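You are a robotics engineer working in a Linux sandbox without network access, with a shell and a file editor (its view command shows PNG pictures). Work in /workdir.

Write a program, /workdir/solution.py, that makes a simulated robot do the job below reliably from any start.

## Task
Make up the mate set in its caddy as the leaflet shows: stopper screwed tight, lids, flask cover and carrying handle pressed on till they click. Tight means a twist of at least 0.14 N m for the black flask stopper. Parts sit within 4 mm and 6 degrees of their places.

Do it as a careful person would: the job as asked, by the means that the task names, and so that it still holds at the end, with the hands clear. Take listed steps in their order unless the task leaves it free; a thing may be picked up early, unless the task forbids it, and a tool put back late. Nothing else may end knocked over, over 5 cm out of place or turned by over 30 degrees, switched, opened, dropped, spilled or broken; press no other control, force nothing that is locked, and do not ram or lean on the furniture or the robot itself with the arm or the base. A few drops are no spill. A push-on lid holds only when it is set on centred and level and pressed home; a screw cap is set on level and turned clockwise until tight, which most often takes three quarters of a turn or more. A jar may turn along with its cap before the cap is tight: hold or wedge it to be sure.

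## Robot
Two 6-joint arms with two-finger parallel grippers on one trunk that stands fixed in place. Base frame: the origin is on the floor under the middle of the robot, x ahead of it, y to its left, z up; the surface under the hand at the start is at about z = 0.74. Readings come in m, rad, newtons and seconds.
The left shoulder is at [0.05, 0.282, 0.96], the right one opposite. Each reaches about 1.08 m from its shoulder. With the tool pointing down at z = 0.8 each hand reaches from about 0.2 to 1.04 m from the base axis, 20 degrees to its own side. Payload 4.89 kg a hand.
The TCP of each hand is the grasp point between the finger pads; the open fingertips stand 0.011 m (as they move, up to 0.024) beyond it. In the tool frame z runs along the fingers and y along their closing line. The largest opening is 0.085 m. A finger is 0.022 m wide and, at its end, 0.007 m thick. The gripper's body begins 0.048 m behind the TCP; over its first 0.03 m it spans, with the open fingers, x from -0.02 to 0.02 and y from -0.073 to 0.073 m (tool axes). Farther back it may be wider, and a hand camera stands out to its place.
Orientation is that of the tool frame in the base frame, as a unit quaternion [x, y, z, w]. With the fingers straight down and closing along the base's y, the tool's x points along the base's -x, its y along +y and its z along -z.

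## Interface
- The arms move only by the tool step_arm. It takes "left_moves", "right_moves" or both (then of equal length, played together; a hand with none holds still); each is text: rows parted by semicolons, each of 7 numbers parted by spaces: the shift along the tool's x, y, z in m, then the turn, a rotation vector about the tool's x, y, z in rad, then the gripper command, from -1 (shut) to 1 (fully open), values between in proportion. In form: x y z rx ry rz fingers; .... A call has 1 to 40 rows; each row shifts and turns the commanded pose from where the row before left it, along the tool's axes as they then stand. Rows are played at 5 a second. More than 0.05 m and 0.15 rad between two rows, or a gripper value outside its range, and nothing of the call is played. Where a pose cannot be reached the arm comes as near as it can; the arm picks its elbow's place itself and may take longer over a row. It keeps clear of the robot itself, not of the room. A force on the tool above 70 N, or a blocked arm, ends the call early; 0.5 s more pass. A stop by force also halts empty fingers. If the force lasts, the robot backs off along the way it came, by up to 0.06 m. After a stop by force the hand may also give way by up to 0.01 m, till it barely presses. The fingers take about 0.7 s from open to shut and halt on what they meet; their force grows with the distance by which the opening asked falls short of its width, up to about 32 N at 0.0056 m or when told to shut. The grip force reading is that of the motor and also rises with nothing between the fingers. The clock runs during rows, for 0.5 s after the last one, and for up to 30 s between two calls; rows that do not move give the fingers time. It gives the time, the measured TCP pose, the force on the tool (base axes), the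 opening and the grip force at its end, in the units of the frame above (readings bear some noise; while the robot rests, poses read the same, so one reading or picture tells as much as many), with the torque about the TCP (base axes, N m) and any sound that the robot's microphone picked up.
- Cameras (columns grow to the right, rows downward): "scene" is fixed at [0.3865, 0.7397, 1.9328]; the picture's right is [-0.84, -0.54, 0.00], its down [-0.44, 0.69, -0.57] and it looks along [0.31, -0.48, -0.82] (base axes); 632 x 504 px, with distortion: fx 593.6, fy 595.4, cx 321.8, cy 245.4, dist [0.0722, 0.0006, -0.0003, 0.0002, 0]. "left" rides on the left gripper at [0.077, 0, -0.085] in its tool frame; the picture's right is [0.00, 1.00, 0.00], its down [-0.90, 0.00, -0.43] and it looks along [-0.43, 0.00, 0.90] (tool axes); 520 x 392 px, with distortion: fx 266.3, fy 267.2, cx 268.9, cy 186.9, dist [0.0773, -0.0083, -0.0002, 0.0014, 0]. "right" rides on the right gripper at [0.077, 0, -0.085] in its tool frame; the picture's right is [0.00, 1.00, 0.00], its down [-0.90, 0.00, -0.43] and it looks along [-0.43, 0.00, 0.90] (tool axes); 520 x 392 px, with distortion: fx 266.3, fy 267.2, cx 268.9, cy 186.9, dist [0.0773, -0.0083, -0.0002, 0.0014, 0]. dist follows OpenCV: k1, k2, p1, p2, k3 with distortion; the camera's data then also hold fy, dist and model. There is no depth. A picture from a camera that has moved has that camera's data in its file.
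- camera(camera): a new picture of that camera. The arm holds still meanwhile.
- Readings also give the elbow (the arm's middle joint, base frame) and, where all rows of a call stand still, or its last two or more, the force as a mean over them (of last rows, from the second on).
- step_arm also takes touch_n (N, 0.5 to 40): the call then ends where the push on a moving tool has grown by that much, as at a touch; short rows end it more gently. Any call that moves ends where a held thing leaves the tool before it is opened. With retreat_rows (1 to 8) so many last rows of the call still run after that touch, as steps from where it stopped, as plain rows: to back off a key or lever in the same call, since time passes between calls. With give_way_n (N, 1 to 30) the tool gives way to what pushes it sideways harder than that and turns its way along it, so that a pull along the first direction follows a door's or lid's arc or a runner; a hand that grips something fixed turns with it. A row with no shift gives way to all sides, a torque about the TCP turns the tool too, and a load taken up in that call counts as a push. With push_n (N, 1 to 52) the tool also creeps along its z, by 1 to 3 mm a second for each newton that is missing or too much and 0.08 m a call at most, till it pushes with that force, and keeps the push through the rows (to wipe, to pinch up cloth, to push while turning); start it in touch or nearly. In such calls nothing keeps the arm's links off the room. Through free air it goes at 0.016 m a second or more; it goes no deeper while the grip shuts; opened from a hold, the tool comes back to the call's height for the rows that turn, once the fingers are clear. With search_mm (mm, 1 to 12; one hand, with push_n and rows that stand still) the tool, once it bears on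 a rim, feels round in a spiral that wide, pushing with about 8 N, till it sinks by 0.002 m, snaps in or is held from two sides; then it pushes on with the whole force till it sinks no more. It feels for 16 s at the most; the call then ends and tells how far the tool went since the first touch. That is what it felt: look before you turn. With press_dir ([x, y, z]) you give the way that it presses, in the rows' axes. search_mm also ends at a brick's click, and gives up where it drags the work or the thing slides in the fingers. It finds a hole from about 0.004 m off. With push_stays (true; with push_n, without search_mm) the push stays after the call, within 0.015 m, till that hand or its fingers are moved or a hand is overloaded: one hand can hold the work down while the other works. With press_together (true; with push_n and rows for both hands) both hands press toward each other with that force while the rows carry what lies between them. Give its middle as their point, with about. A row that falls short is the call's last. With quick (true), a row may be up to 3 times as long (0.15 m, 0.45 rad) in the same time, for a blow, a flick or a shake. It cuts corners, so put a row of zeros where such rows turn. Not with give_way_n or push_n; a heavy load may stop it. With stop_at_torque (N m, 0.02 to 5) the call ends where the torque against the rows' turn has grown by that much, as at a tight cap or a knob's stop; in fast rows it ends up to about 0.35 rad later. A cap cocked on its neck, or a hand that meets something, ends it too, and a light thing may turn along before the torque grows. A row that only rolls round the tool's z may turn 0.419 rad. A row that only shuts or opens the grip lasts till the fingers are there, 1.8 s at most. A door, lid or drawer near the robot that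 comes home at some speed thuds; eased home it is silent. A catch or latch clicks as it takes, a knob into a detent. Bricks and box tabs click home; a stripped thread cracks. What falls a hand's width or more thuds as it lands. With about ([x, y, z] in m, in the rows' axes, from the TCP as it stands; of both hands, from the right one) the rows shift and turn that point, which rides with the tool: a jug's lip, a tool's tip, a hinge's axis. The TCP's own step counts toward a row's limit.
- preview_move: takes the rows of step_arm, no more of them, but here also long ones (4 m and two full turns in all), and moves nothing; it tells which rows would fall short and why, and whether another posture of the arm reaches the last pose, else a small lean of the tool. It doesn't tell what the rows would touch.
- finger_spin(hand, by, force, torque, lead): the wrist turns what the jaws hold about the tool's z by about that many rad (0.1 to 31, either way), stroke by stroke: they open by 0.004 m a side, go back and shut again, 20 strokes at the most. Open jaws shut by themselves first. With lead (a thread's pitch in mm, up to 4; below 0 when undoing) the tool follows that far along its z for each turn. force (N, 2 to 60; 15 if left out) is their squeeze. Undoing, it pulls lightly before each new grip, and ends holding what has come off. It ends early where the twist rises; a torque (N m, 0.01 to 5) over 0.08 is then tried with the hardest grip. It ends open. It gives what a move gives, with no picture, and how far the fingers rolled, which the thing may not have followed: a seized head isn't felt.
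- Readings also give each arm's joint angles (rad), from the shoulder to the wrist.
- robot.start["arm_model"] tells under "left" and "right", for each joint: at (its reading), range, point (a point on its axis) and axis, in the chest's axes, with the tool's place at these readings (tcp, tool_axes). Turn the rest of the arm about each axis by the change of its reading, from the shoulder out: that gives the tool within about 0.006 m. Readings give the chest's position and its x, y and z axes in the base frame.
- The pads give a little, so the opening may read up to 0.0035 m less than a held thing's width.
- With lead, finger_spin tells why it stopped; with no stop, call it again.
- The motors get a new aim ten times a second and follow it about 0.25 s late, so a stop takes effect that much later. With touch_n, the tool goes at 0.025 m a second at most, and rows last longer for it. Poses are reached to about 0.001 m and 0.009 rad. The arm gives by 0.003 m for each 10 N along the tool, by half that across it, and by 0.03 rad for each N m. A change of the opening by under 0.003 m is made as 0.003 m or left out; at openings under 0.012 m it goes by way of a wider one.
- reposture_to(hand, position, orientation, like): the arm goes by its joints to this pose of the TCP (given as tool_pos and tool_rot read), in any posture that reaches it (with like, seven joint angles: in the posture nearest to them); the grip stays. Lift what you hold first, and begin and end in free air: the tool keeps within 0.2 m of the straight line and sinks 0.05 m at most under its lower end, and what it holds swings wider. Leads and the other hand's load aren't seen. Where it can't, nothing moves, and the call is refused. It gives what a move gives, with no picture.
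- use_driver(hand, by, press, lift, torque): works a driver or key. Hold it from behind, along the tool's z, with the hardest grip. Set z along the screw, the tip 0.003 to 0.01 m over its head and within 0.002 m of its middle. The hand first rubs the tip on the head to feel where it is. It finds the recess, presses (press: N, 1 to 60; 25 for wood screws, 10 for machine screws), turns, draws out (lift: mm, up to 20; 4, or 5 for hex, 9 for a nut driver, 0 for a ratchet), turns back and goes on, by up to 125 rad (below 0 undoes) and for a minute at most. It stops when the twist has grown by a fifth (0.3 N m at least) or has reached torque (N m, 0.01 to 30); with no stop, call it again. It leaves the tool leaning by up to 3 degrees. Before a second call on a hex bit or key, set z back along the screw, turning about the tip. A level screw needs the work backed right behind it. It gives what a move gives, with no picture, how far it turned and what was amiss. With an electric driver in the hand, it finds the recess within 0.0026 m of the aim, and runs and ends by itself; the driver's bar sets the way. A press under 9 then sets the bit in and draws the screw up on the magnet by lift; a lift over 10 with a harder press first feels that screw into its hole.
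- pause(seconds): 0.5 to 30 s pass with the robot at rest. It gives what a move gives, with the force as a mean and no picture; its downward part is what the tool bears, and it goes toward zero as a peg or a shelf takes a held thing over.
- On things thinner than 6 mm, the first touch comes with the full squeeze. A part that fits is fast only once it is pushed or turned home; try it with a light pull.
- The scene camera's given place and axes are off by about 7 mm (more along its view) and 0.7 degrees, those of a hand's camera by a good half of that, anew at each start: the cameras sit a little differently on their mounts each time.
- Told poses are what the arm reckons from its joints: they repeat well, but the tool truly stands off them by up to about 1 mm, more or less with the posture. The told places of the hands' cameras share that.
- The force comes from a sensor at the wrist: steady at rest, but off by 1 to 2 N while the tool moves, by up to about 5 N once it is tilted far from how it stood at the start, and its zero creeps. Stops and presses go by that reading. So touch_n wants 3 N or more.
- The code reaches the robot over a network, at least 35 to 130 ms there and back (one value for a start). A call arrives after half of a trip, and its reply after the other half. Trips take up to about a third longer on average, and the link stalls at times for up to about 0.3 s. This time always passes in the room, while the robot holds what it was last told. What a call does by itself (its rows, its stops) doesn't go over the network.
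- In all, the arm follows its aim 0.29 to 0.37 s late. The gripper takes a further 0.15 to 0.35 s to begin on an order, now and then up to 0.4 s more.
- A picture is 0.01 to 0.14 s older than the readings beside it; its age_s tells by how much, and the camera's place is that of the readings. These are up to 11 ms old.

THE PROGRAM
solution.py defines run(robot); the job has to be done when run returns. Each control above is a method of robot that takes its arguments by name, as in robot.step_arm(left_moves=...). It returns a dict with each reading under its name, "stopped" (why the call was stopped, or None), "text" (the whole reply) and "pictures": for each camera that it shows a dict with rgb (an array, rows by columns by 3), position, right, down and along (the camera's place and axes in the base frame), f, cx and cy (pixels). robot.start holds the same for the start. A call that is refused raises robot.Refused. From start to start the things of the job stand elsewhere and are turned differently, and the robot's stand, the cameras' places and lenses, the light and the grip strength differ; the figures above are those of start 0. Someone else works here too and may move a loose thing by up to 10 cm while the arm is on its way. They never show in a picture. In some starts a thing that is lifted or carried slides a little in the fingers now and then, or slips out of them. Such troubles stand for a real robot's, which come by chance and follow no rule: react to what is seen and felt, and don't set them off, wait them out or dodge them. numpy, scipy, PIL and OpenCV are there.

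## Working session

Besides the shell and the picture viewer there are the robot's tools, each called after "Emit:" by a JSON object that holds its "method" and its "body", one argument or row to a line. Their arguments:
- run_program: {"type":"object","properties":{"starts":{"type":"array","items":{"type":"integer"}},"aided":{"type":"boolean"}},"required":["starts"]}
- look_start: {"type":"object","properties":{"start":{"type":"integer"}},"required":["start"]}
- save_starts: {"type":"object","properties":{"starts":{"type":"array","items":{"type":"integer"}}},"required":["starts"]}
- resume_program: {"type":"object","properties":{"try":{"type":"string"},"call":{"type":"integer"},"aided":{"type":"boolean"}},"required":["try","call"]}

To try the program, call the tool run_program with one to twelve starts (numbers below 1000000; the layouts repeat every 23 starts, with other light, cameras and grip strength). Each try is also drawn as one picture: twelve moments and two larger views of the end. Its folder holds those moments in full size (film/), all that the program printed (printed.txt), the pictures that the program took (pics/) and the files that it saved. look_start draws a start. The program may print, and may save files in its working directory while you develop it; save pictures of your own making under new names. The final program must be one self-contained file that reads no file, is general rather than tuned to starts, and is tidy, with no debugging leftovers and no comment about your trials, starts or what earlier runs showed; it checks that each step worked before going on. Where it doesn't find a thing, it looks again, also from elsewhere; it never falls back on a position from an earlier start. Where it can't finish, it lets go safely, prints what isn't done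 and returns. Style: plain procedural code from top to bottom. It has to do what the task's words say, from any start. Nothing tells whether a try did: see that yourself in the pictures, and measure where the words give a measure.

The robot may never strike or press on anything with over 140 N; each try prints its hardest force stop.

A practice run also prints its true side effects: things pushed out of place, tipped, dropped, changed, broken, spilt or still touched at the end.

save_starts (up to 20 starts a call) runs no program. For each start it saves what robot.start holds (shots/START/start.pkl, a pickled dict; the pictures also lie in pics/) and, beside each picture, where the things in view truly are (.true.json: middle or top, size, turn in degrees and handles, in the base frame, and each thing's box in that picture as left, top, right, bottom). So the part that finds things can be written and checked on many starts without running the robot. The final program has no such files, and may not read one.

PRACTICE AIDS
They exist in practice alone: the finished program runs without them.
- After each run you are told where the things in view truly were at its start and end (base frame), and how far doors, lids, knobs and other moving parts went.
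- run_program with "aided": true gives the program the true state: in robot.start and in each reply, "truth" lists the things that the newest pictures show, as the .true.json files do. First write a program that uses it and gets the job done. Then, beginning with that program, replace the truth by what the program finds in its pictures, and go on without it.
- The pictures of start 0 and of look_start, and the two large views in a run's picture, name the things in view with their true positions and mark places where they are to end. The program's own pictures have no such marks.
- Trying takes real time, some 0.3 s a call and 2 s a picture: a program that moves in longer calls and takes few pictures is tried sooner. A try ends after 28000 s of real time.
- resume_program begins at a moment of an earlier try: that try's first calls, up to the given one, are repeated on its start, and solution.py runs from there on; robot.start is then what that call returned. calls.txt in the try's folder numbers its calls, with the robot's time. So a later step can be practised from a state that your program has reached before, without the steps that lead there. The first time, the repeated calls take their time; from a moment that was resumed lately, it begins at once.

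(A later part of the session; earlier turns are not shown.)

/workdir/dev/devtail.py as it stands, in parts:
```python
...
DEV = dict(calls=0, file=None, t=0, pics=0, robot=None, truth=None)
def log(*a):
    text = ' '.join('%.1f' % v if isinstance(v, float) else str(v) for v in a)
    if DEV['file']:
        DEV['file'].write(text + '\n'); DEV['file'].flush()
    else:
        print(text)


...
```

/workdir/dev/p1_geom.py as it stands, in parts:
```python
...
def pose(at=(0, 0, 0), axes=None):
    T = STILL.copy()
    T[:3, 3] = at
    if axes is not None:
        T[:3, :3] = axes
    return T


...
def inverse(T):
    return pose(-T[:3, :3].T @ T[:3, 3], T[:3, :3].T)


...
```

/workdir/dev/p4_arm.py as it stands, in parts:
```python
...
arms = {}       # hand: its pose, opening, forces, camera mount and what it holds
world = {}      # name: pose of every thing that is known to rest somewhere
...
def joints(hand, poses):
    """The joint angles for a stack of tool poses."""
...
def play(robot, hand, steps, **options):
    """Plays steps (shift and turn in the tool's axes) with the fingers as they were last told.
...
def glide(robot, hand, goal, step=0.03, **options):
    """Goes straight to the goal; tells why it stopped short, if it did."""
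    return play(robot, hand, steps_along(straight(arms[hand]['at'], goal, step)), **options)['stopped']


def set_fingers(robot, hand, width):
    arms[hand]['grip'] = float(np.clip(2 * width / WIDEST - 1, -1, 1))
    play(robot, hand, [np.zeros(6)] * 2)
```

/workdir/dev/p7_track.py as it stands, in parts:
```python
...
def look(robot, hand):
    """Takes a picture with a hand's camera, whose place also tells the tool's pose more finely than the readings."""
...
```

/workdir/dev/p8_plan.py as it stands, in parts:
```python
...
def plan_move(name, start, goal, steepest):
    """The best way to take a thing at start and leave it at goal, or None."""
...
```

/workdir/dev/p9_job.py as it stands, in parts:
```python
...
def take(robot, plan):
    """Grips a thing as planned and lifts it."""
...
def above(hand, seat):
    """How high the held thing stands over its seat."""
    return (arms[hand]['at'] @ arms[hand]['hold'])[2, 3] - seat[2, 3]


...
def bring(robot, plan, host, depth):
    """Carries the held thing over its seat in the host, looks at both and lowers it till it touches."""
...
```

```bash
cd /workdir/dev; cat p8_plan.py p9_job.py; cat devtail.py; cat build.py
```

```text
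# ---------------------------------------------------------------- choosing grips

STANDOFF = 0.07     # the hand comes to a grip, and leaves it, from this far back along its fingers
LIFT = 0.06         # and lifts a thing off, and lowers it, from this high up
GRIPS = {   # width; height on the axis that the pads hold, its distance from their tips and from their middle (mm); cost
    'flask': [(55.2, 112, 16, 0, 0), (55.2, 85, 12, 0, 0.2), (55.2, 100, 6, 0, 0.5)],
    'mate': [(56.4, 68, 16, 0, 0), (56.4, 70, 6, 4, 0.3), (55.2, 45, 8, 0, 0.6)],
    'stopper': [(40, 22, 6, 0, 0), (40, 21, 4, 5, 0.2), (40, 22, 10, 0, 0.3), (28, 7, 5, 4, 0.6)],
    'cover': [(55.2, 24, 15, 0, 0), (55.2, 26, 6, 4, 0.3)],
    'straw': [(6.6, 132, 14, 0, 0), (6.6, 100, 2, 0, 0.5)],
    'brush': [(11.6, 105, 14, 0, 0), (11.6, 95, 4, 0, 0.5)],
    'handle': [(19.8, 204, 13, 0, 0), (19.8, 204, 7, 0, 0.3)],
    'caddy': [(9, 36, 12, 0, 0)],
    **dict.fromkeys(('green tin', 'red tin'), [(55.2, 56, 13, 0, 0), (55.2, 56, 6, 4, 0.3), (55.2, 40, 8, 0, 0.6)]),
    **dict.fromkeys(('green lid', 'red lid'), [(56.8, 22, 14, 0, 0), (56.8, 24, 6, 4, 0.3)]),
    **dict.fromkeys(DIVIDERS, [(68.6, 56, 12, 0, 0), (68.6, 57, 4, 5, 0.3), (6, 54, 14, 0, 0.7)]),
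    **dict.fromkeys(POURERS, [(17.6, 19, 6.5, 0, 0), (17.6, 18, 4, 6, 0.2), (48.8, 9.5, 4, 0, 0.8)])}


def grips_for(name, steepest):
    """Tool poses in a thing's axes, each with the width there and a cost, the cheapest first."""
    kind, grips = MODELS[name]['kind'], []
    for width, height, depth, aside, cost in GRIPS[name]:
        sites = [turn(Z * np.pi / 2) if kind == 'plate' and width < 10 else STILL]
        if kind == 'caddy':
            sites = [flat(0, 0.0355 * s, 0, yaw) for s in BOTH for yaw in (0, np.pi)]
        for site, degrees in itertools.product(sites, range(-steepest, steepest + 1, 10)):
            pitch = np.radians(degrees)
            pads = pose([-np.sign(pitch) * aside * MM, 0, depth * MM - fingertip(width * MM)])
            grips.append((site @ facing(Z * height * MM, 0, pitch) @ pads, width * MM, cost + abs(pitch) + 0.1 * (pitch > 0)))
    return sorted(grips, key=lambda grip: grip[2])


def twins(name, T):
    """The poses in which a thing looks the same as at T."""
    count = {'round': 24, 'caddy': 1}.get(MODELS[name]['kind'], 2)
    return np.array([T @ turn(Z * a) for a in circle(count)])


def best_stance(hand, name, T, G, width):
    """How the hand best stands at grip G of a thing at T: its merit, the room it has, its pose and its opening."""
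    tools = twins(name, T) @ G
    tools = tools[reaches(hand, tools) & reaches(hand, tools @ pose(-Z * STANDOFF)) & reaches(hand, pose(Z * LIFT) @ tools)]
    others = {known: U for known, U in world.items() if known != name and not (name == 'caddy' and known in packed)}
    best = (-1, -1, None, None)
    if len(tools):
        shut = np.minimum(clearance(hand, tools, width, None, others), clearance(hand, pose(Z * LIFT / 2) @ tools, width, None, others))
        tools, shut = tools[shut > 0], shut[shut > 0]
    if not len(tools):
        return best
    q = joints(hand, tools)
    ease = np.minimum(np.minimum(q - LOWEST, HIGHEST - q).min(1), 0.5) - 0.05 * np.abs(q[:, 5])
    for spare in (0.024, 0.014, 0.007):
        opening = min(width + spare, WIDEST)
        way = np.concatenate([tools @ pose(-Z * STANDOFF * k) for k in (0, 0.25, 0.55, 1)])
        room = clearance(hand, way, opening, None, {**others, name: T}).reshape(4, -1).min(0)
        merit = np.minimum(room, 0.01) + 0.5 * np.minimum(shut, 0.01) + 0.004 * ease
        k = merit.argmax()
        if merit[k] > best[0]:
            best = (merit[k], min(room[k], shut[k]), tools[k], opening)
        if best[1] > 0.008:
            break
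    return best


def plan_move(name, start, goal, steepest):
    """The best way to take a thing at start and leave it at goal, or None."""
    best = None
    for G, width, cost in grips_for(name, steepest):
        if best and best['merit'] > 0.012 - 0.006 * cost:
            break
        for hand in HANDS:
            take = best_stance(hand, name, start, G, width)
            leave = best_stance(hand, name, goal, G, width) if take[1] > 0.001 else take
            merit = min(take[0], leave[0]) + 0.1 * max(take[0], leave[0]) - 0.006 * cost
            if min(take[1], leave[1]) > 0.001 and (not best or merit > best['merit']):
                best = dict(merit=merit, hand=hand, name=name, width=width, take=inverse(start) @ take[2], opening=take[3],
                            leave=leave[2] @ inverse(G), grip=G, parting=leave[3], room=(take[1], leave[1]))
    return best


def caddy_places():
    """Poses for the caddy at which both hands reach all of it, with the most room round it first."""
    m, places = MODELS['caddy'], []
    others = {name: T for name, T in world.items() if name not in ['table', 'caddy', *packed]}
    for x, y, k in np.ndindex(9, 31, 10):
        T = flat(0.69 + 0.01 * x, 0.01 * y - 0.12, world['table'][2, 3], (k // 5 - 0.5) * np.pi + (k % 5 - 2) * 0.15)
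        points = apply(T, m['edges'][::5, :3])
        far = max(np.linalg.norm(apply(T, [[-0.102, 0, 0], [0.102, 0, 0]])[:, :2] - arm['base'][:2], axis=1).max() for arm in arms.values())
        if points[:, 0].min() > 0.635 and far < 0.9:
            places.append((far + 0.01 * abs(k % 5 - 2) + 0.004 * abs(difference(world['caddy'], T)[5]), T, points))
    gaps = gap_to_things(np.array([points for _, _, points in places]), np.zeros(len(places[0][2])), others)
    merits = [np.minimum(gap, 0.025) * 4 - cost for gap, (cost, _, _) in zip(gaps, places)]
    return [places[k][1] for k in np.argsort(merits)[::-1] if gaps[k] > 0.008]


def free_spots(name):
    """Level places near the robot with room round them, the best first."""
    marks = np.vstack([apply(T, MODELS[known]['hull']) for known, T in world.items() if known not in (name, 'table')])
    marks = marks[marks[:, 2] > ground(marks) + 0.003]
    places = table_grid(0.015)
    sides = sorted(world[board][1, 3] for board in FIXTURES[:2])
    places = places[(places[:, 0] > 0.67) & (places[:, 0] < 0.9) & (places[:, 1] > sides[0] - 0.06) & (places[:, 1] < sides[1] + 0.1)]
    places[:, 2] = ground(places)
    rim = np.array([compass(a) for a in circle(12)]) * (min(MODELS[name]['reach'], 0.035) + 0.008)
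    places = places[(ground(places[:, None] + rim) == places[:, 2:]).all(1)]
    room = cKDTree(marks[:, :2]).query(places[:, :2])[0]
    out = np.min([np.linalg.norm(places[:, :2] - arm['base'][:2], axis=1) for arm in arms.values()], axis=0)
    merit = np.minimum(room, 0.085) - 0.04 * np.linalg.norm(places - world[name][:3, 3], axis=1) - np.maximum(out - 0.83, 0)
    spots = []
    while len(spots) < 4 and np.isfinite(merit.max()):
        spots.append(places[merit.argmax()])
        merit[np.linalg.norm(places - spots[-1], axis=1) < 0.06] = -np.inf
    return spots


def plan_regrip(name):
    """A move to a free spot, after which the thing stands upright or at least more nearly so; or None."""
    m = MODELS[name]
    lying = [turn(Z * a) @ turn(Y * np.pi / 2) for a in circle(6)]
    for attitudes_there in ([STILL], lying) if angle(world[name][:3, 2], Z) > 1.9 else ([STILL],):
        for spot, R in itertools.product(free_spots(name), attitudes_there):
            plan = plan_move(name, world[name], settle(m, R, m['centre'], spot[None])[0], 150)
            if plan:
                return plan


# ---------------------------------------------------------------- handling

PECKS = [(0, 0), (0, 1), (0, -1), (1.3, 0), (-1.3, 0), (1.5, 1.5), (-1.5, -1.5), (1.5, -1.5), (-1.5, 1.5)]


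def take(robot, plan):
    """Grips a thing as planned and lifts it."""
    hand, name = plan['hand'], plan['name']
    arm = arms[hand]
    park(robot, other(hand))
    set_fingers(robot, hand, plan['opening'])
    travel(robot, hand, world[name] @ plan['take'] @ pose(-Z * STANDOFF))
    views = [look(robot, hand)]
    if not confirm(name, views):
        raise Trouble('the %s is not where it was' % name)
    glide(robot, hand, world[name] @ plan['take'] @ pose(-Z * (STANDOFF - 0.01)))
    if glide(robot, hand, world[name] @ plan['take'], touch_n=6):
        raise Trouble('the fingers met something at the %s' % name)
    views.append(look(robot, hand))
    confirm(name, views)
    set_fingers(robot, hand, 0)
    log('width', arm['width'] * 1000, plan['width'] * 1000)  # DEV
    if abs(arm['width'] + 0.0015 - plan['width']) > 0.004:
        raise Trouble('the fingers missed the %s' % name)
    off = difference(world.pop(name) @ plan['take'], arm['at'])
    log('grip off', off * 1000)  # DEV
    arm['held'], arm['hold'] = name, inverse(plan['grip'] @ nudge(off * [1, 0, 1, 0, 1, 0]))
    glide(robot, hand, pose(Z * LIFT) @ arm['at'], 0.02)
    confirm_load(hand, look(robot, hand))


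def vantage(hand, hover, seat, host):
    """A tool pose near hover from which the camera sees most of the host round the seat, past the load."""
    tools = np.array([pose(compass(a) * out + Z * up) @ hover for up in (0, 0.03, 0.07) for out in (0.035, 0.06) for a in circle(8)])
    gaps, merits = clearance(hand, tools, arms[hand]['width'], load_of(hand)), []
    for T, gap in zip(tools, gaps):
        view = taken_from(arms[hand]['view'], T)
        points = edge_marks(view, MODELS[host], world[host], {**world, **view['loads']})[0]
        near = np.exp(-0.5 * (np.linalg.norm(points - seat[:3, 3], axis=1) / 0.06) ** 2)
        merits.append((near / np.linalg.norm(points - camera_of(view)[:3, 3], axis=1)).sum() * np.clip(gap / 0.012, -1, 1))
    return tools[np.argmax(merits)]


def release(robot, plan):
    """Opens the fingers and draws them back."""
    hand, name = plan['hand'], plan['name']
    arm = arms[hand]
    world[name], arm['held'] = arm['at'] @ arm['hold'], None
    set_fingers(robot, hand, plan['parting'])
    glide(robot, hand, arm['at'] @ pose(-Z * STANDOFF), 0.02)


def above(hand, seat):
    """How high the held thing stands over its seat."""
    return (arms[hand]['at'] @ arms[hand]['hold'])[2, 3] - seat[2, 3]


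def press(robot, hand, force, **options):
    down = (arms[hand]['at'][:3, :3].T @ -Z).tolist()
    return play(robot, hand, [np.zeros(6)] * 8, push_n=force, press_dir=down, **options)


def bring(robot, plan, host, depth):
    """Carries the held thing over its seat in the host, looks at both and lowers it till it touches."""
    hand, name = plan['hand'], plan['name']
    arm = arms[hand]
    local = inverse(world[host]) @ plan['leave']
    travel(robot, hand, vantage(hand, pose(Z * (depth + 0.02)) @ plan['leave'] @ inverse(arm['hold']), plan['leave'], host))
    view = look(robot, hand)
    confirm_load(hand, view)
    confirm('caddy', [view])
    if host != 'caddy':
        confirm(host, [view])
    seat = world[host] @ local
    travel(robot, hand, pose(Z * (depth + 0.02)) @ seat @ inverse(arm['hold']))
    glide(robot, hand, pose(Z * (depth + 0.006)) @ seat @ inverse(arm['hold']))
    view = look(robot, hand)
    confirm_load(hand, view)
    log('aim', difference(seat, arm['at'] @ arm['hold']) * 1000)  # DEV
    for x, y in PECKS:
        aim = seat @ pose([x * MM, y * MM, 0]) @ inverse(arm['hold'])
        glide(robot, hand, pose(Z * (depth + 0.003)) @ aim)
        glide(robot, hand, pose(-Z * 0.004) @ aim, 0.003, touch_n=5)
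        log('touch', (x, y), above(hand, seat) * 1000, difference(seat, arm['at'] @ arm['hold']) * 1000)  # DEV
        if above(hand, seat) < depth - 0.003:
            return seat
    look(robot, hand)
    return seat


def set_down(robot, plan):
    """Sets the held thing down on the table."""
    hand = plan['hand']
    goal = plan['leave'] @ inverse(arms[hand]['hold'])
    travel(robot, hand, pose(Z * 0.03) @ goal)
    confirm_load(hand, look(robot, hand))
    goal = plan['leave'] @ inverse(arms[hand]['hold'])
    glide(robot, hand, pose(Z * 0.015) @ goal)
    glide(robot, hand, pose(-Z * 0.004) @ goal, 0.003, touch_n=5)
    log('down', above(hand, plan['leave']) * 1000)  # DEV
    release(robot, plan)
    world[plan['name']] = plan['leave']
    confirm(plan['name'], [look(robot, hand)])


# ---------------------------------------------------------------- the job

STEPS = [   # part, what it goes on, where (mm), how deep it goes in (mm), steepest grip (degrees), push (N)
    ('divider 1', 'caddy', (-68, 0, 8), 38, 30, 15), ('divider 2', 'caddy', (0, 0, 8), 38, 30, 15),
    ('divider 3', 'caddy', (68, 0, 8), 38, 30, 15),
    ('green tin', 'caddy', (-34, 0, 8), 66, 60, 8), ('red tin', 'caddy', (34, 0, 8), 66, 60, 8),
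    ('mate', 'caddy', (102, 0, 8), 66, 60, 8), ('flask', 'caddy', (-102, 0, 8), 66, 60, 8),
    ('pourer 1', 'green tin', (0, 0, 69), 7, 20, 25), ('pourer 2', 'red tin', (0, 0, 69), 7, 20, 25),
    ('stopper', 'flask', (0, 0, 128), 14, 0, 8),
    ('red lid', 'red tin', (0, 0, 64.5), 30, 20, 30), ('green lid', 'green tin', (0, 0, 64.5), 30, 20, 30),
    ('cover', 'flask', (0, 0, 128), 30, 20, 30),
    ('straw', 'caddy', (-68, -50, 8), 48, 40, 5), ('brush', 'caddy', (68, -50, 8), 48, 40, 5),
    ('handle', 'caddy', (0, 0, 18), 28, 20, 35)]


def place_caddy(robot):
    for goal in caddy_places()[:5]:
        plan = plan_move('caddy', world['caddy'], goal, 20)
        if plan:
            dev_plan(plan)  # DEV
            take(robot, plan)
            return set_down(robot, plan)


def fit_part(robot, name, host, at, depth, steepest, force):
    for _ in range(4):
        plan = plan_move(name, world[name], world[host] @ pose(np.array(at) * MM), steepest)
        if plan:
            break
        plan = plan_regrip(name)
        if not plan:
            raise Trouble('no way to grip the %s' % name)
        dev_plan(plan)  # DEV
        take(robot, plan)
        set_down(robot, plan)
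    dev_plan(plan)  # DEV
    hand = plan['hand']
    take(robot, plan)
    seat = bring(robot, plan, host, depth * MM)
    press(robot, hand, force)
    log('pressed', above(hand, seat) * 1000)  # DEV
    if name == 'stopper':
        look(robot, hand)
        note_readings(robot.finger_spin(hand=hand, by=12, force=30, torque=0.2, lead=3), [hand])
        log('spun', above(hand, seat) * 1000)  # DEV
    release(robot, plan)
    view = look(robot, hand)
    confirm('caddy', [view])
    world[name] = world[host] @ pose(np.array(at) * MM)
    T = fit([view], {name: (world[name], STILL, FREE)}, (8, 5, 3, 2))[name]  # DEV
    dev_verdict('free', name, world[name], T, judge([view], name, T))  # DEV
    confirm(name, [view])
    dev_truth(name)  # DEV
    packed[name] = (host, pose(np.array(at) * MM))


def finish(robot):
    for step in STEPS:
        if step[0] not in packed:
            dev_checkpoint(step[0])  # DEV
            fit_part(robot, *step)
    for hand in HANDS:
        park(robot, hand)


def run(robot):
    for hand, side in zip(HANDS, BOTH):
        arms[hand] = dict(side=side, base=np.array(robot.start['chest position']) + [0.06, 0.42 * side, 0], grip=1.0,
                          offset=np.zeros(3), held=None, hold=None, camera=CAMERA, white=np.full(3, 160.0))
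    note_readings(robot.start, HANDS)
    learn_room(robot)
    dev_checkpoint('caddy')  # DEV
    place_caddy(robot)
    finish(robot)


# ================================================================ DEV
import pickle, sys, time, traceback, copy, os
np.set_printoptions(precision=1, suppress=True, linewidth=200)
DEV = dict(calls=0, file=None, t=0, pics=0, robot=None, truth=None)


def log(*a):
    text = ' '.join('%.1f' % v if isinstance(v, float) else str(v) for v in a)
    if DEV['file']:
        DEV['file'].write(text + '\n'); DEV['file'].flush()
    else:
        print(text)


def dev_state():
    return dict(world=dict(world), packed=dict(packed), arms={h: {k: v for k, v in a.items() if k != 'view'} for h, a in arms.items()},
                extra={k: copy.deepcopy(globals()[k]) for k in globals().get('DEV_EXTRA', ())}, calls=DEV['calls'])


def dev_checkpoint(label):
    log('==== %s call %d t %.0f' % (label, DEV['calls'], DEV['t']))
    if DEV['file']:
        pickle.dump(dev_state(), open('state_%d.pkl' % DEV['calls'], 'wb'))


def dev_verdict(what, name, A, B, v, axes=STILL):
    c = MODELS[name]['centre']
    d = axes[:3, :3].T @ (apply(B, c) - apply(A, c)) * 1000
    r = np.degrees(axes[:3, :3].T @ Rotation.from_matrix(B[:3, :3] @ A[:3, :3].T).as_rotvec())
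    log('  %s %s' % (what, name), d, r, 'n%d e%.0f w%.0f c%.0f' % (v['count'], v['edges'] * 100, v['weakest'] * 100, v['colour'] * 100))


def dev_plan(p):
    t, l = world[p['name']] @ p['take'], p['leave'] @ p['grip']
    log('plan', p['name'], p['hand'], 'pitch %.0f lean %.0f/%.0f roll %.0f/%.0f open %.0f/%.0f room %.1f/%.1f' % (
        np.degrees(angle(p['grip'][:3, 2], -Z)), np.degrees(angle(t[:3, 2], -Z)), np.degrees(angle(l[:3, 2], -Z)),
        np.degrees(joints(p['hand'], t)[5]), np.degrees(joints(p['hand'], l)[5]), p['opening'] * 1000, p['parting'] * 1000,
        p['room'][0] * 1000, p['room'][1] * 1000), 'to', p['leave'][:3, 3] * 1000)


def dev_report(views):
    for hand in HANDS:
        log('mount', hand, difference(CAMERA, arms[hand]['camera']) * 1000)
    for name in FIXTURES + LOOSE:
        if name not in world:
            log(name, 'MISSING'); continue
        T = world[name]; c = apply(T, MODELS[name]['centre']); v = judge(best_views(views, c, 4), name, T)
        log(' ', name, c * 1000, 'y%.0f T%.0f' % (np.degrees(heading(T)), np.degrees(angle(T[:3, 2], Z))),
            'n%d e%.0f w%.0f c%.0f' % (v['count'], v['edges'] * 100, v['weakest'] * 100, v['colour'] * 100))


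def dev_truth(name):
    T = world[name]; c = apply(T, MODELS[name]['centre']); C = world['caddy']
    things = DEV['truth']['things'] if isinstance(DEV['truth'], dict) else DEV['truth']
    if not things:
        return
    t = min([t for t in things if name.split()[0] in t['name']] or things, key=lambda t: np.linalg.norm(t['centre'] - c))
    k = [t for t in things if t['name'] == 'mate caddy']
    if k:
        C = flat(*k[0]['centre'][:2], 0.74, np.radians(k[0]['yaw'])) @ pose([0, 0.0105, 0])
    log('  TRUTH', t['name'], apply(inverse(C), t['centre']) * 1000, 'T', t['tilt'], 'ftz', t.get('foot_top_z'), 'est-true', (c - t['centre']) * 1000)


class Spy:
    def __init__(self, robot):
        self.robot, self.start, self.Refused = robot, robot.start, robot.Refused
        self.tape = open('tape.pkl', 'wb')
        self.save('start', {}, robot.start)

    def save(self, name, kw, reply):
        r = dict(reply)
        r['pictures'] = {c: dict(p, rgb=cv2.imencode('.png', p['rgb'])[1]) for c, p in (reply.get('pictures') or {}).items()} if name in ('camera', 'start') else {}
        pickle.dump((DEV['calls'], name, kw, r, dev_state() if name == 'camera' else None), self.tape); self.tape.flush()

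    def __getattr__(self, name):
        def call(**kw):
            DEV['calls'] += 1
            try:
                reply = getattr(self.robot, name)(**kw)
            except self.robot.Refused as e:
                log('#%d REFUSED' % DEV['calls'], name, str(e)); raise
            self.save(name, kw, reply)
            DEV['t'] = reply.get('t', DEV['t'])
            if name == 'camera':
                log('#%d pic %s' % (DEV['calls'], kw['camera']))
                DEV['truth'] = reply.get('truth')
                return reply
            hand = kw.get('hand') or ('left' if 'left_moves' in kw else 'right')
            opts = {k: v for k, v in kw.items() if not k.endswith('_moves') and k not in ('press_dir', 'hand')}
            extra = [l for l in reply['text'].split('\n') if l and not l.startswith(('left_', 'right_', 't:', 'chest', 'truth')) and 'joints allow' not in l]
            extra = [l.split('; the commanded')[0].replace('the force on the tool changed by as much as was asked', 'touch').replace('stopped in row', 'stop').replace(' (left hand)', '').replace(' (right hand)', '') for l in extra]
            if opts or extra or reply['stopped']:
                log('#%d t%.0f %s %s' % (DEV['calls'], DEV['t'], name[:4], hand[0]), opts, 'F', np.array(reply[hand + '_force']),
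                    'M', np.array(reply[hand + '_moment']) * 100, 'w%.1f' % (reply[hand + '_gripper_width'] * 1000), ' | '.join(extra)[:400])
            return reply
        return call


real_run = run


def run(robot):
    DEV['file'] = open('log.txt', 'w')
    t0 = time.process_time()
    try:
        if RESUME:
            S = pickle.load(open(RESUME, 'rb'))
            world.update(S['world']); packed.update(S['packed']); arms.update(S['arms']); DEV['calls'] = S['calls']
            for k, v in S['extra'].items():
                globals()[k].clear(); (globals()[k].update if isinstance(v, (dict, set)) else globals()[k].extend)(v)
            ENTRY(Spy(robot))
        else:
            real_run(Spy(robot))
    except Exception:
        log(traceback.format_exc()); print(traceback.format_exc()[-500:])
    log('END t %.0f cpu %.0f' % (DEV['t'], time.process_time() - t0))
    print('t %.0f cpu %.0f packed %d' % (DEV['t'], time.process_time() - t0, len(packed)))
# build.py dev [resume_state [entry_file]] | final
import sys,glob,re
src=''.join(open(f).read() for f in sorted(glob.glob('/workdir/dev/p[0-9]*_*.py')))
if sys.argv[1]=='final':
    src=''.join(l for l in src.splitlines(True) if not l.rstrip().endswith('# DEV'))
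else:
    src+=open('/workdir/dev/devtail.py').read()+'\nRESUME = %r\nENTRY = finish\n'%(sys.argv[2] if len(sys.argv)>2 else None)
    if len(sys.argv)>3: src+=open(sys.argv[3]).read()
compile(src,'solution.py','exec')
open('/workdir/solution.py','w').write(src); print(len(src.splitlines()),'lines')
```

```bash
cd /workdir/dev; cat > e_screw.py <<'EOF'
def yaws():
    look(ROBOT, 'left')
    things = DEV['truth']['things'] if isinstance(DEV['truth'], dict) else DEV['truth']
    log('   truth', [(t['name'][-7:], t['yaw'], t['tilt'], t['centre'], t.get('foot_top_z')) for t in things if ('flask' in t['name'] and 'cover' not in t['name']) or t['name']=='mate caddy'])
def ENTRY(robot):
    global ROBOT; ROBOT = robot
    hand = 'left'; arm = arms[hand]
    plan = plan_move('stopper', world['stopper'], world['flask'] @ pose(Z * 0.134), 0)
    take(robot, plan)
    seat = bring(robot, plan, 'flask', 0.008)
    yaws()
    log('roll', joints(hand, arm['at'])[5])
    for stroke in range(7):
        for k in range(3):
            r = play(robot, hand, [np.r_[0, 0, 0, 0, 0, 0.17]] * 5 + [np.zeros(6)] * 2, push_n=17, stop_at_torque=0.3)
            log('h', above(hand, seat) * 1000, 'roll', joints(hand, arm['at'])[5] * 10)
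            if r['stopped']:
                break
        yaws()
        set_fingers(robot, hand, 0.05)
        play(robot, hand, [np.r_[0, 0, 0, 0, 0, -0.17 * 5 * (k + 1) / 7]] * 7)
        glide(robot, hand, pose(np.r_[arm['at'][:2, 3], (seat @ inverse(arm['hold']))[2, 3] - 0.002], arm['at'][:3, :3]))
        set_fingers(robot, hand, 0)
    yaws()
EOF
python build.py dev /workdir/runs/011_start13/state_244.pkl e_screw.py
```

```text
1561 lines
```

Emit:
{"method": "resume_program", "body": {
  "try": "011_start13",
  "call": 244,
  "aided": true
}}

```text
start 13: the program ran to its end; ended at 583 s after 75 calls; force stops 0; side effects: mate stopper is still touched; picture: runs/013_start13/film.png
truly, at the start (base frame, m): mate caddy middle [0.818, 0.163, 0.768], turned -10.0 degrees; caddy divider middle [0.83, 0.38, 0.784], turned 0.0 degrees; caddy divider middle [0.875, 0.38, 0.784], turned 0.0 degrees; caddy divider middle [0.92, 0.38, 0.784], turned 0.0 degrees; slim blue flask middle [0.83, 0.499, 0.822], turned 78.0 degrees; small wooden mate middle [0.744, 0.343, 0.791], turned 45.0 degrees; steel mate straw middle [0.93, 0.475, 0.826], turned -90.0 degrees; straw brush middle [0.93, 0.535, 0.813], turned -90.0 degrees; green yerba tin middle [0.91, -0.054, 0.789], turned -133.0 degrees; white pourer middle [0.777, -0.08, 0.764], turned 129.0 degrees; red sugar tin middle [0.952, -0.174, 0.789], turned -139.0 degrees; white pourer middle [0.864, -0.21, 0.764], turned -6.0 degrees; black flask stopper middle [0.73, 0.455, 0.767], turned 180.0 degrees; steel flask cover middle [0.979, 0.415, 0.767], turned -63.0 degrees; green tin lid middle [0.656, -0.098, 0.767], turned 167.0 degrees; red tin lid middle [0.661, -0.212, 0.767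], turned 90.0 degrees
truly, at the end (base frame, m): mate caddy middle [0.702, 0.121, 0.768], turned 90.0 degrees; caddy divider middle [0.691, 0.053, 0.781], turned -90.0 degrees; caddy divider middle [0.691, 0.121, 0.781], turned -90.0 degrees; caddy divider middle [0.691, 0.189, 0.781], turned -90.0 degrees; slim blue flask middle [0.695, 0.021, 0.82], turned 164.0 degrees; small wooden mate middle [0.691, 0.222, 0.788], turned -42.0 degrees; steel mate straw middle [0.93, 0.475, 0.826], turned -90.0 degrees; straw brush middle [0.93, 0.535, 0.814], turned -90.0 degrees; green yerba tin middle [0.693, 0.089, 0.786], turned 85.0 degrees; white pourer middle [0.692, 0.155, 0.83], turned 143.0 degrees; red sugar tin middle [0.692, 0.155, 0.786], turned -14.0 degrees; white pourer middle [0.692, 0.089, 0.83], turned 172.0 degrees; black flask stopper middle [0.694, 0.019, 0.892], turned -77.0 degrees; steel flask cover middle [0.979, 0.415, 0.767], turned -63.0 degrees; green tin lid middle [0.656, -0.098, 0.767], turned 167.0 degrees; red tin lid middle [0.661, -0.212, 0.767], turned 90.0 degrees
t 583 cpu 1 packed 9
```

```bash
cd /workdir; sed -n '/^aim/,$p' runs/013_start13/log.txt | cut -c1-260
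```

```text
aim [-1.4  0.7 13.5 -1.6  6.  -5.9]
#261 t485 step l {'touch_n': 5} F [0.3 0.2 0.8] M [-1.  3.  1.] w39.6 stop 5: touch
touch (0, 0) -1.0 [ 0.6 -0.4 -1.   2.6 -1.6  4.6]
#262 pic left
   truth [('e caddy', 90.0, 0, [0.702, 0.121, 0.768], [0.74, 0.796]), ('e flask', 43.0, 1, [0.692, 0.019, 0.819], [0.748, 0.891]), ('stopper', 152.0, 1, [0.693, 0.019, 0.898], [0.883, 0.913])]
roll 0.1
#263 t487 step l {'push_n': 17, 'stop_at_torque': 0.3} F [-2.1  2.1 16. ] M [ 0. 24. -2.] w39.6 
h -1.6 roll -7.2
#264 t489 step l {'push_n': 17, 'stop_at_torque': 0.3} F [-2.   1.7 16.3] M [ 8. 20.  0.] w39.6 
h -2.0 roll -15.7
#265 t491 step l {'push_n': 17, 'stop_at_torque': 0.3} F [-2.4  2.  16.3] M [ 4. 21.  4.] w39.6 
h -2.4 roll -24.2
#266 pic left
   truth [('e caddy', 90.0, 0, [0.702, 0.121, 0.768], [0.74, 0.796]), ('e flask', 39.0, 0, [0.694, 0.02, 0.819], [0.748, 0.89]), ('stopper', 6.0, 0, [0.694, 0.02, 0.896], [0.882, 0.911])]
#271 t501 step l {'push_n': 17, 'stop_at_torque': 0.3} F [ 0.1  2.2 16.7] M [ 5. 28.  0.] w40.0 
h -2.4 roll -7.2
#272 t503 step l {'push_n': 17, 'stop_at_torque': 0.3} F [-0.5  1.9 17.2] M [18.  5.  2.] w40.0 
h -2.9 roll -15.7
#273 t505 step l {'push_n': 17, 'stop_at_torque': 0.3} F [ 1.7  1.4 17. ] M [17.  1.  1.] w40.0 
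h -3.3 roll -24.2
#274 pic left
   truth [('e caddy', 90.0, 0, [0.702, 0.121, 0.768], [0.74, 0.796]), ('e flask', 35.0, 0, [0.695, 0.019, 0.819], [0.748, 0.89]), ('stopper', -140.0, 0, [0.695, 0.019, 0.895], [0.881, 0.91])]
#279 t514 step l {'push_n': 17, 'stop_at_torque': 0.3} F [-0.5  1.4 17.9] M [-7. 20.  0.] w40.0 
h -2.8 roll -7.2
#280 t516 step l {'push_n': 17, 'stop_at_torque': 0.3} F [ 0.9  1.5 17.3] M [15. 28. -2.] w40.0 
h -3.3 roll -15.7
#281 t518 step l {'push_n': 17, 'stop_at_torque': 0.3} F [-0.2  1.9 18.1] M [36.  6. -3.] w40.0 
h -3.7 roll -24.2
#282 pic left
   truth [('e caddy', 90.0, 0, [0.702, 0.121, 0.768], [0.74, 0.796]), ('e flask', 44.0, 0, [0.695, 0.02, 0.819], [0.748, 0.89]), ('stopper', 88.0, 0, [0.695, 0.02, 0.894], [0.879, 0.908])]
#287 t528 step l {'push_n': 17, 'stop_at_torque': 0.3} F [-2.2 -1.  15.5] M [-12.  16.   4.] w39.1 
h -2.5 roll -7.2
#288 t530 step l {'push_n': 17, 'stop_at_torque': 0.3} F [-5.1  0.3 18.2] M [ 2. 34.  1.] w39.1 
h -2.6 roll -15.7
#289 t532 step l {'push_n': 17, 'stop_at_torque': 0.3} F [-3.9  2.3 16. ] M [31. 17.  2.] w39.1 
h -2.7 roll -24.2
#290 pic left
   truth [('e caddy', 90.0, 0, [0.702, 0.121, 0.768], [0.74, 0.796]), ('e flask', 59.0, 2, [0.694, 0.022, 0.82], [0.748, 0.891]), ('stopper', -38.0, 2, [0.696, 0.021, 0.893], [0.878, 0.909])]
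#295 t542 step l {'push_n': 17, 'stop_at_torque': 0.3} F [ 0.   1.6 15.1] M [ 3. 16. -3.] w40.0 
h -3.0 roll -7.2
#296 t544 step l {'push_n': 17, 'stop_at_torque': 0.3} F [ 0.1  1.7 15.9] M [12. 18. -1.] w40.0 
h -3.5 roll -15.7
#297 t546 step l {'push_n': 17, 'stop_at_torque': 0.3} F [-0.2  0.8 17.4] M [23.  7. 11.] w40.0 
h -4.0 roll -24.1
#298 pic left
   truth [('e caddy', 90.0, 0, [0.702, 0.121, 0.768], [0.74, 0.796]), ('e flask', 53.0, 0, [0.694, 0.02, 0.819], [0.748, 0.89]), ('stopper', 177.0, 0, [0.694, 0.02, 0.892], [0.877, 0.906])]
#303 t556 step l {'push_n': 17, 'stop_at_torque': 0.3} F [-0.2 -0.9 17.1] M [-10.  20.  12.] w40.0 
h -5.5 roll -7.2
#304 t558 step l {'push_n': 17, 'stop_at_torque': 0.3} F [-1.8  0.  17.2] M [13. 19. 13.] w40.0 
h -5.5 roll -15.7
#305 t560 step l {'push_n': 17, 'stop_at_torque': 0.3} F [-0.3  1.3 16.8] M [12. -9. 14.] w40.0 
h -5.4 roll -24.1
#306 pic left
   truth [('e caddy', 90.0, 0, [0.702, 0.121, 0.768], [0.74, 0.796]), ('e flask', -81.0, 0, [0.693, 0.018, 0.819], [0.748, 0.89]), ('stopper', 38.0, 0, [0.693, 0.018, 0.892], [0.877, 0.906])]
#311 t570 step l {'push_n': 17, 'stop_at_torque': 0.3} F [ 1.6 -0.2 16.6] M [ -6. -18.   4.] w39.1 
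h -2.3 roll -7.2
#312 t573 step l {'push_n': 17, 'stop_at_torque': 0.3} F [ 1.6 -0.4 18.3] M [  2. -19.  10.] w39.1 
h -2.3 roll -15.7
#313 t575 step l {'push_n': 17, 'stop_at_torque': 0.3} F [-0.1 -1.5 18. ] M [-21. -14.  12.] w39.1 
h -2.4 roll -24.2
#314 pic left
   truth [('e caddy', 90.0, 0, [0.702, 0.121, 0.768], [0.74, 0.796]), ('e flask', 138.0, 0, [0.692, 0.017, 0.819], [0.748, 0.89]), ('stopper', -103.0, 0, [0.692, 0.017, 0.892], [0.877, 0.906])]
#319 pic left
   truth [('e caddy', 90.0, 0, [0.702, 0.121, 0.768], [0.74, 0.796]), ('e flask', 164.0, 1, [0.695, 0.021, 0.82], [0.748, 0.891]), ('stopper', -77.0, 1, [0.694, 0.019, 0.892], [0.877, 0.907])]
END t 583 cpu 1
```

```bash
cd /workdir
for s in 13 16; do echo "=== $s"; grep -E "^====|push_n|^touch|^pressed|TRUTH|^aim|free " runs/011_start$s/log.txt | sed -n '/pourer 1/,$p' | cut -c1-170; done
```

```text
=== 13
==== pourer 1 call 195 t 379
aim [ 0.3  0.2 12.6  5.3 -1.8  1.2]
touch (0, 0) 0.5 [ 0.4 -0.3  0.5 -3.4  0.5  2.5]
#213 t416 step r {'push_n': 25} F [-2.3 -0.2 23.5] M [-7.  9. -2.] w18.4 
pressed -1.3
  free pourer 1 [-0.4 -3.4  4.2] [-0.5 -0.6 -0. ] n32 e88 w80 c76
  TRUTH white pourer [-31.   -0.5  90. ] T 0 ftz [0.817, 0.843] est-true [1.  0.1 0.5]
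==== pourer 2 call 216 t 419
aim [-0.3 -0.1 13.6 -0.1  7.6 -0.2]
touch (0, 0) 7.0 [ 0.7 -0.4  7.  -1.7 -3.  -0.2]
touch (0, 1) 7.3 [ 0.   2.1  7.3  1.6 -5.9 -0.1]
touch (0, -1) 8.3 [-0.4 -1.8  8.3  2.3  4.2 -0.1]
touch (1.3, 0) 7.5 [ 1.6  0.2  7.5 -3.5  5.8 -0.2]
touch (-1.3, 0) 2.3 [-1.5  0.2  2.3  1.6 -5.9 -0.1]
#241 t452 step r {'push_n': 25} F [-2.1 -2.4 23.8] M [-7.  6. -1.] w17.3 
pressed 0.7
  free pourer 2 [-0.8 -0.2  2.4] [-0.3  1.  -0.1] n75 e91 w89 c88
  TRUTH white pourer [35.  -0.5 90. ] T 0 ftz [0.817, 0.843] est-true [ 0.8 -0.2  0.3]
==== stopper call 244 t 456
aim [-0.5 -0.2 19.9  6.4  2.5 -0.2]
touch (0, 0) 5.0 [ 0.4  0.3  5.  -1.3 -1.8  0.7]
#262 t488 step l {'push_n': 8} F [-1.7  0.9  8. ] M [3. 2. 0.] w39.6 
pressed 4.9
  free stopper [ 0.  -2.2 -0.3] [-13.    0.3  -0.4] n47 e59 w47 c85
  TRUTH black flask stopper [-101.     1.5  156. ] T 0 ftz [0.882, 0.911] est-true [ 3.5 -0.6 -5.8]
==== red lid call 267 t 535
aim [ 0.3  0.3 35.6 -1.5  4.2 -4.1]
touch (0, 0) 1.7 [ 0.4  0.3  1.7  4.9 -4.4  3.5]
#285 t569 step r {'push_n': 30} F [-1.2  0.4 16.4] M [-1.  9. -3.] w57.5 heard: snap
pressed -16.1
  free red lid [-0.4  0.   0.5] [-0.3 -0.   0.8] n77 e79 w71 c95
  TRUTH red tin lid [35.  -0.5 91. ] T 0 ftz [0.812, 0.849] est-true [ 0.4 -0.5 -0.1]
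==== green lid call 288 t 573
aim [-0.8 -0.4 35.8  1.7 25.7 -0.3]
touch (0, 0) 1.7 [ 0.7  0.1  1.7  2.1 -2.1  0.6]
#305 t602 step r {'push_n': 30} F [-1.2 -1.2 23.6] M [ 3.  6. -1.] w55.9 heard: snap
pressed -8.8
  free green lid [ 1.1  0.9 -0. ] [0.4 0.1 0.7] n77 e77 w72 c92
  TRUTH green tin lid [-32.   -1.5  91. ] T 0 ftz [0.812, 0.849] est-true [ 0.7  0.4 -0.3]
==== cover call 308 t 606
aim [-0.3  0.1 36.1 -1.1  2.5 -3.9]
touch (0, 0) -1.0 [-0.8 -0.7 -1.  -1.4  3.6  5. ]
#326 t646 step l {'push_n': 30} F [ 0.2 -1.6 19.4] M [  7.  16. -12.] w56.4 heard: snap
pressed -12.7
  free cover [-2.7  0.4 -1.3] [1.8 9.2 0.3] n46 e74 w64 c79
  TRUTH steel flask cover [-101.     0.5  154. ] T 0 ftz [0.874, 0.914] est-true [ 0.6 -0.7  2.2]
==== straw call 329 t 650
aim [-0.7 -0.3 54.   1.4  1.5  2.1]
touch (0, 0) -3.9 [ 0.  -0.  -3.9  0.  -0.   0. ]
#346 t680 step l {'push_n': 5} F [-1.  -0.7  5.7] M [-1.  7.  1.] w6.9 
pressed -2.1
  free straw [ 3.7  2.9 -0.4] [ 2.7 -2.6  0.1] n63 e76 w68 c61
  TRUTH steel mate straw [-68.  -51.5  81. ] T 0 ftz [0.746, 0.896] est-true [-1.2 -0.2  4.6]
==== brush call 349 t 683
aim [-0.6 -0.2 55.6  1.3  2.7  0.6]
touch (0, 0) -0.7 [ 0.2 -0.1 -0.8  3.3  2.1  0.9]
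#366 t711 step l {'push_n': 5} F [-0.6 -0.4  4.3] M [7. 5. 0.] w11.5 
pressed -0.7
  free brush [-3.4 -0.4 -2.9] [0.1 7.5 0. ] n34 e78 w41 c65
  TRUTH straw brush [ 68.  -49.5  68. ] T 0 ftz [0.746, 0.871] est-true [1.9 0.4 1.3]
==== handle call 369 t 715
aim [ -0.2  -0.5  50.3   2.9 -12.9   1.2]
touch (0, 0) 25.4 [-0.4 -1.5 27.  -0.5  0.1  1.1]
touch (0, 1) 9.0 [-0.3  0.   9.5  0.   0.  -0. ]
#389 t751 step r {'push_n': 35} F [-2.6 -4.4 25.4] M [ 2.  8. -1.] w19.6 heard: snap
pressed -8.8
  free handle [-7.3 -3.9  3.1] [-1.9  3.6 -0. ] n156 e43 w22 c64
  TRUTH green tin lid [-32.   -1.5  91. ] T 0 ftz [0.812, 0.849] est-true [-0.  33.4 50.4]
=== 16
==== pourer 1 call 187 t 357
aim [ 0.3 -0.4 13.1 -4.5  3.3  5.2]
touch (0, 0) 1.9 [ 0.3 -0.3  1.9  3.   0.8 -3.8]
#205 t389 step r {'push_n': 25} F [-2.1 -0.2 24.4] M [ 9. 13.  4.] w17.3 
pressed 0.6
  free pourer 1 [1.7 1.1 0.9] [-1.2  0.6 -0.1] n75 e89 w85 c75
  TRUTH white pourer [-32.   -1.5  90. ] T 0 ftz [0.817, 0.843] est-true [1.3 0.8 0.8]
==== pourer 2 call 208 t 393
aim [-0.8  0.1 14.  -0.4  6.1 -2.6]
touch (0, 0) 1.3 [ 0.1 -0.6  1.3  3.  -2.9  6.4]
#225 t418 step r {'push_n': 25} F [-2.5 -2.  22.9] M [ 1. -2.  2.] w18.9 
pressed -0.6
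  free pourer 2 [ 0.9 -0.2  1.1] [-0.1  1.  -0.1] n75 e93 w90 c90
  TRUTH white pourer [36.  -1.5 90. ] T 0 ftz [0.817, 0.843] est-true [0.9 0.4 0.7]
==== stopper call 228 t 422
aim [ 0.9 -0.3 20.2  0.4 -1.1 -3.6]
touch (0, 0) 7.8 [-0.1  1.   7.8  3.4  4.9  2.9]
#246 t455 step l {'push_n': 8} F [1.3 1.2 6.8] M [  0. -17.   1.] w41.3 
pressed 7.7
  free stopper [ 3.1 -1.  10.8] [-7.3  2.6 -0.1] n55 e56 w51 c87
  TRUTH black flask stopper [-101.    -0.5  157. ] T 0 ftz [0.883, 0.912] est-true [ 1.9 -3.8 -6.6]
==== red lid call 251 t 503
aim [-0.3 -0.2 36.1 -4.9  5.2 -3.1]
touch (0, 0) 1.4 [ 0.1  0.   1.4  2.1 -1.7 -4. ]
#269 t539 step r {'push_n': 30} F [-3.1 -1.3 24.8] M [ 4. 11. -3.] w56.3 heard: snap
pressed -4.2
  free red lid [0.7 0.1 0.2] [0.1 0.1 0.2] n77 e85 w81 c95
  TRUTH red tin lid [36.  -0.5 91. ] T 0 ftz [0.812, 0.849] est-true [1.3 0.3 0. ]
==== green lid call 272 t 542
aim [-0.   0.2 36.1 -1.1  4.7 -2.5]
touch (0, 0) 1.5 [ 0.3 -0.1  1.5 -3.  -5.4  4.6]
#289 t571 step r {'push_n': 30} F [-0.6  0.4 24.3] M [12. 29.  3.] w56.0 heard: snap
pressed -7.5
  free green lid [0.9 1.  0.2] [ 0.2 -0.1  0.7] n76 e81 w77 c94
  TRUTH green tin lid [-32.   -1.5  91. ] T 0 ftz [0.812, 0.849] est-true [ 1.   0.8 -0.2]
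==== cover call 292 t 575
aim [ 0.3  0.3 36.5  7.2  2.7  0.8]
touch (0, 0) -0.7 [-0.1 -0.6 -0.7 -2.5  4.3  1.6]
#310 t608 step l {'push_n': 30} F [-1.6  1.8 26.6] M [-9. -8.  7.] w55.0 heard: snap
pressed -5.2
  free cover [ 0.  -0.5 -0. ] [ 0.8  0.3 -0.5] n79 e79 w74 c61
  TRUTH steel flask cover [-101.    -0.5  155. ] T 0 ftz [0.875, 0.915] est-true [-1.2 -1.6  1.2]
==== straw call 313 t 612
aim [ 0.6 -0.1 53.4 -0.4 -8.6 -4.4]
touch (0, 0) -1.1 [ 0.4 -0.2 -1.1 -0.6  0.9  4.3]
#330 t641 step l {'push_n': 5} F [-1.   0.1  5.3] M [ 3.  5. -1.] w7.0 
pressed -1.2
  free straw [2.1 1.8 1.9] [ 2.5 -2.1  0.1] n63 e79 w77 c58
  TRUTH steel mate straw [-69.  -50.5  81. ] T 0 ftz [0.746, 0.896] est-true [-1.8 -1.5  4.4]
==== brush call 333 t 644
aim [-1.3  0.8 55.1  1.4  8.4 -7.1]
touch (0, 0) -0.2 [ 0.1  0.3 -0.2  1.1 -2.8  2.1]
#350 t673 step l {'push_n': 5} F [-0.7  0.6  4.8] M [1. 3. 0.] w12.2 
pressed -0.3
  free brush [-0.7  0.3  0. ] [ 0.  -0.3  0. ] n32 e90 w50 c59
  TRUTH straw brush [ 67.  -49.5  68. ] T 0 ftz [0.746, 0.871] est-true [-1.9 -0.6  0. ]
==== handle call 353 t 676
aim [-0.7  0.1 35.8  0.6  3.9 -0.4]
touch (0, 0) 0.3 [-0.1  0.   0.3  1.3  7.   0.7]
#371 t710 step r {'push_n': 35} F [-1.3 -0.6 25.1] M [ 6.  8. -1.] w19.5 heard: snap
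pressed -11.9
  free handle [ 1.6 -2.9  5. ] [-2.  -0.2  0. ] n130 e77 w40 c83
  TRUTH green tin lid [-32.   -1.5  91. ] T 0 ftz [0.812, 0.849] est-true [-0.8 32.7 41.7]
```

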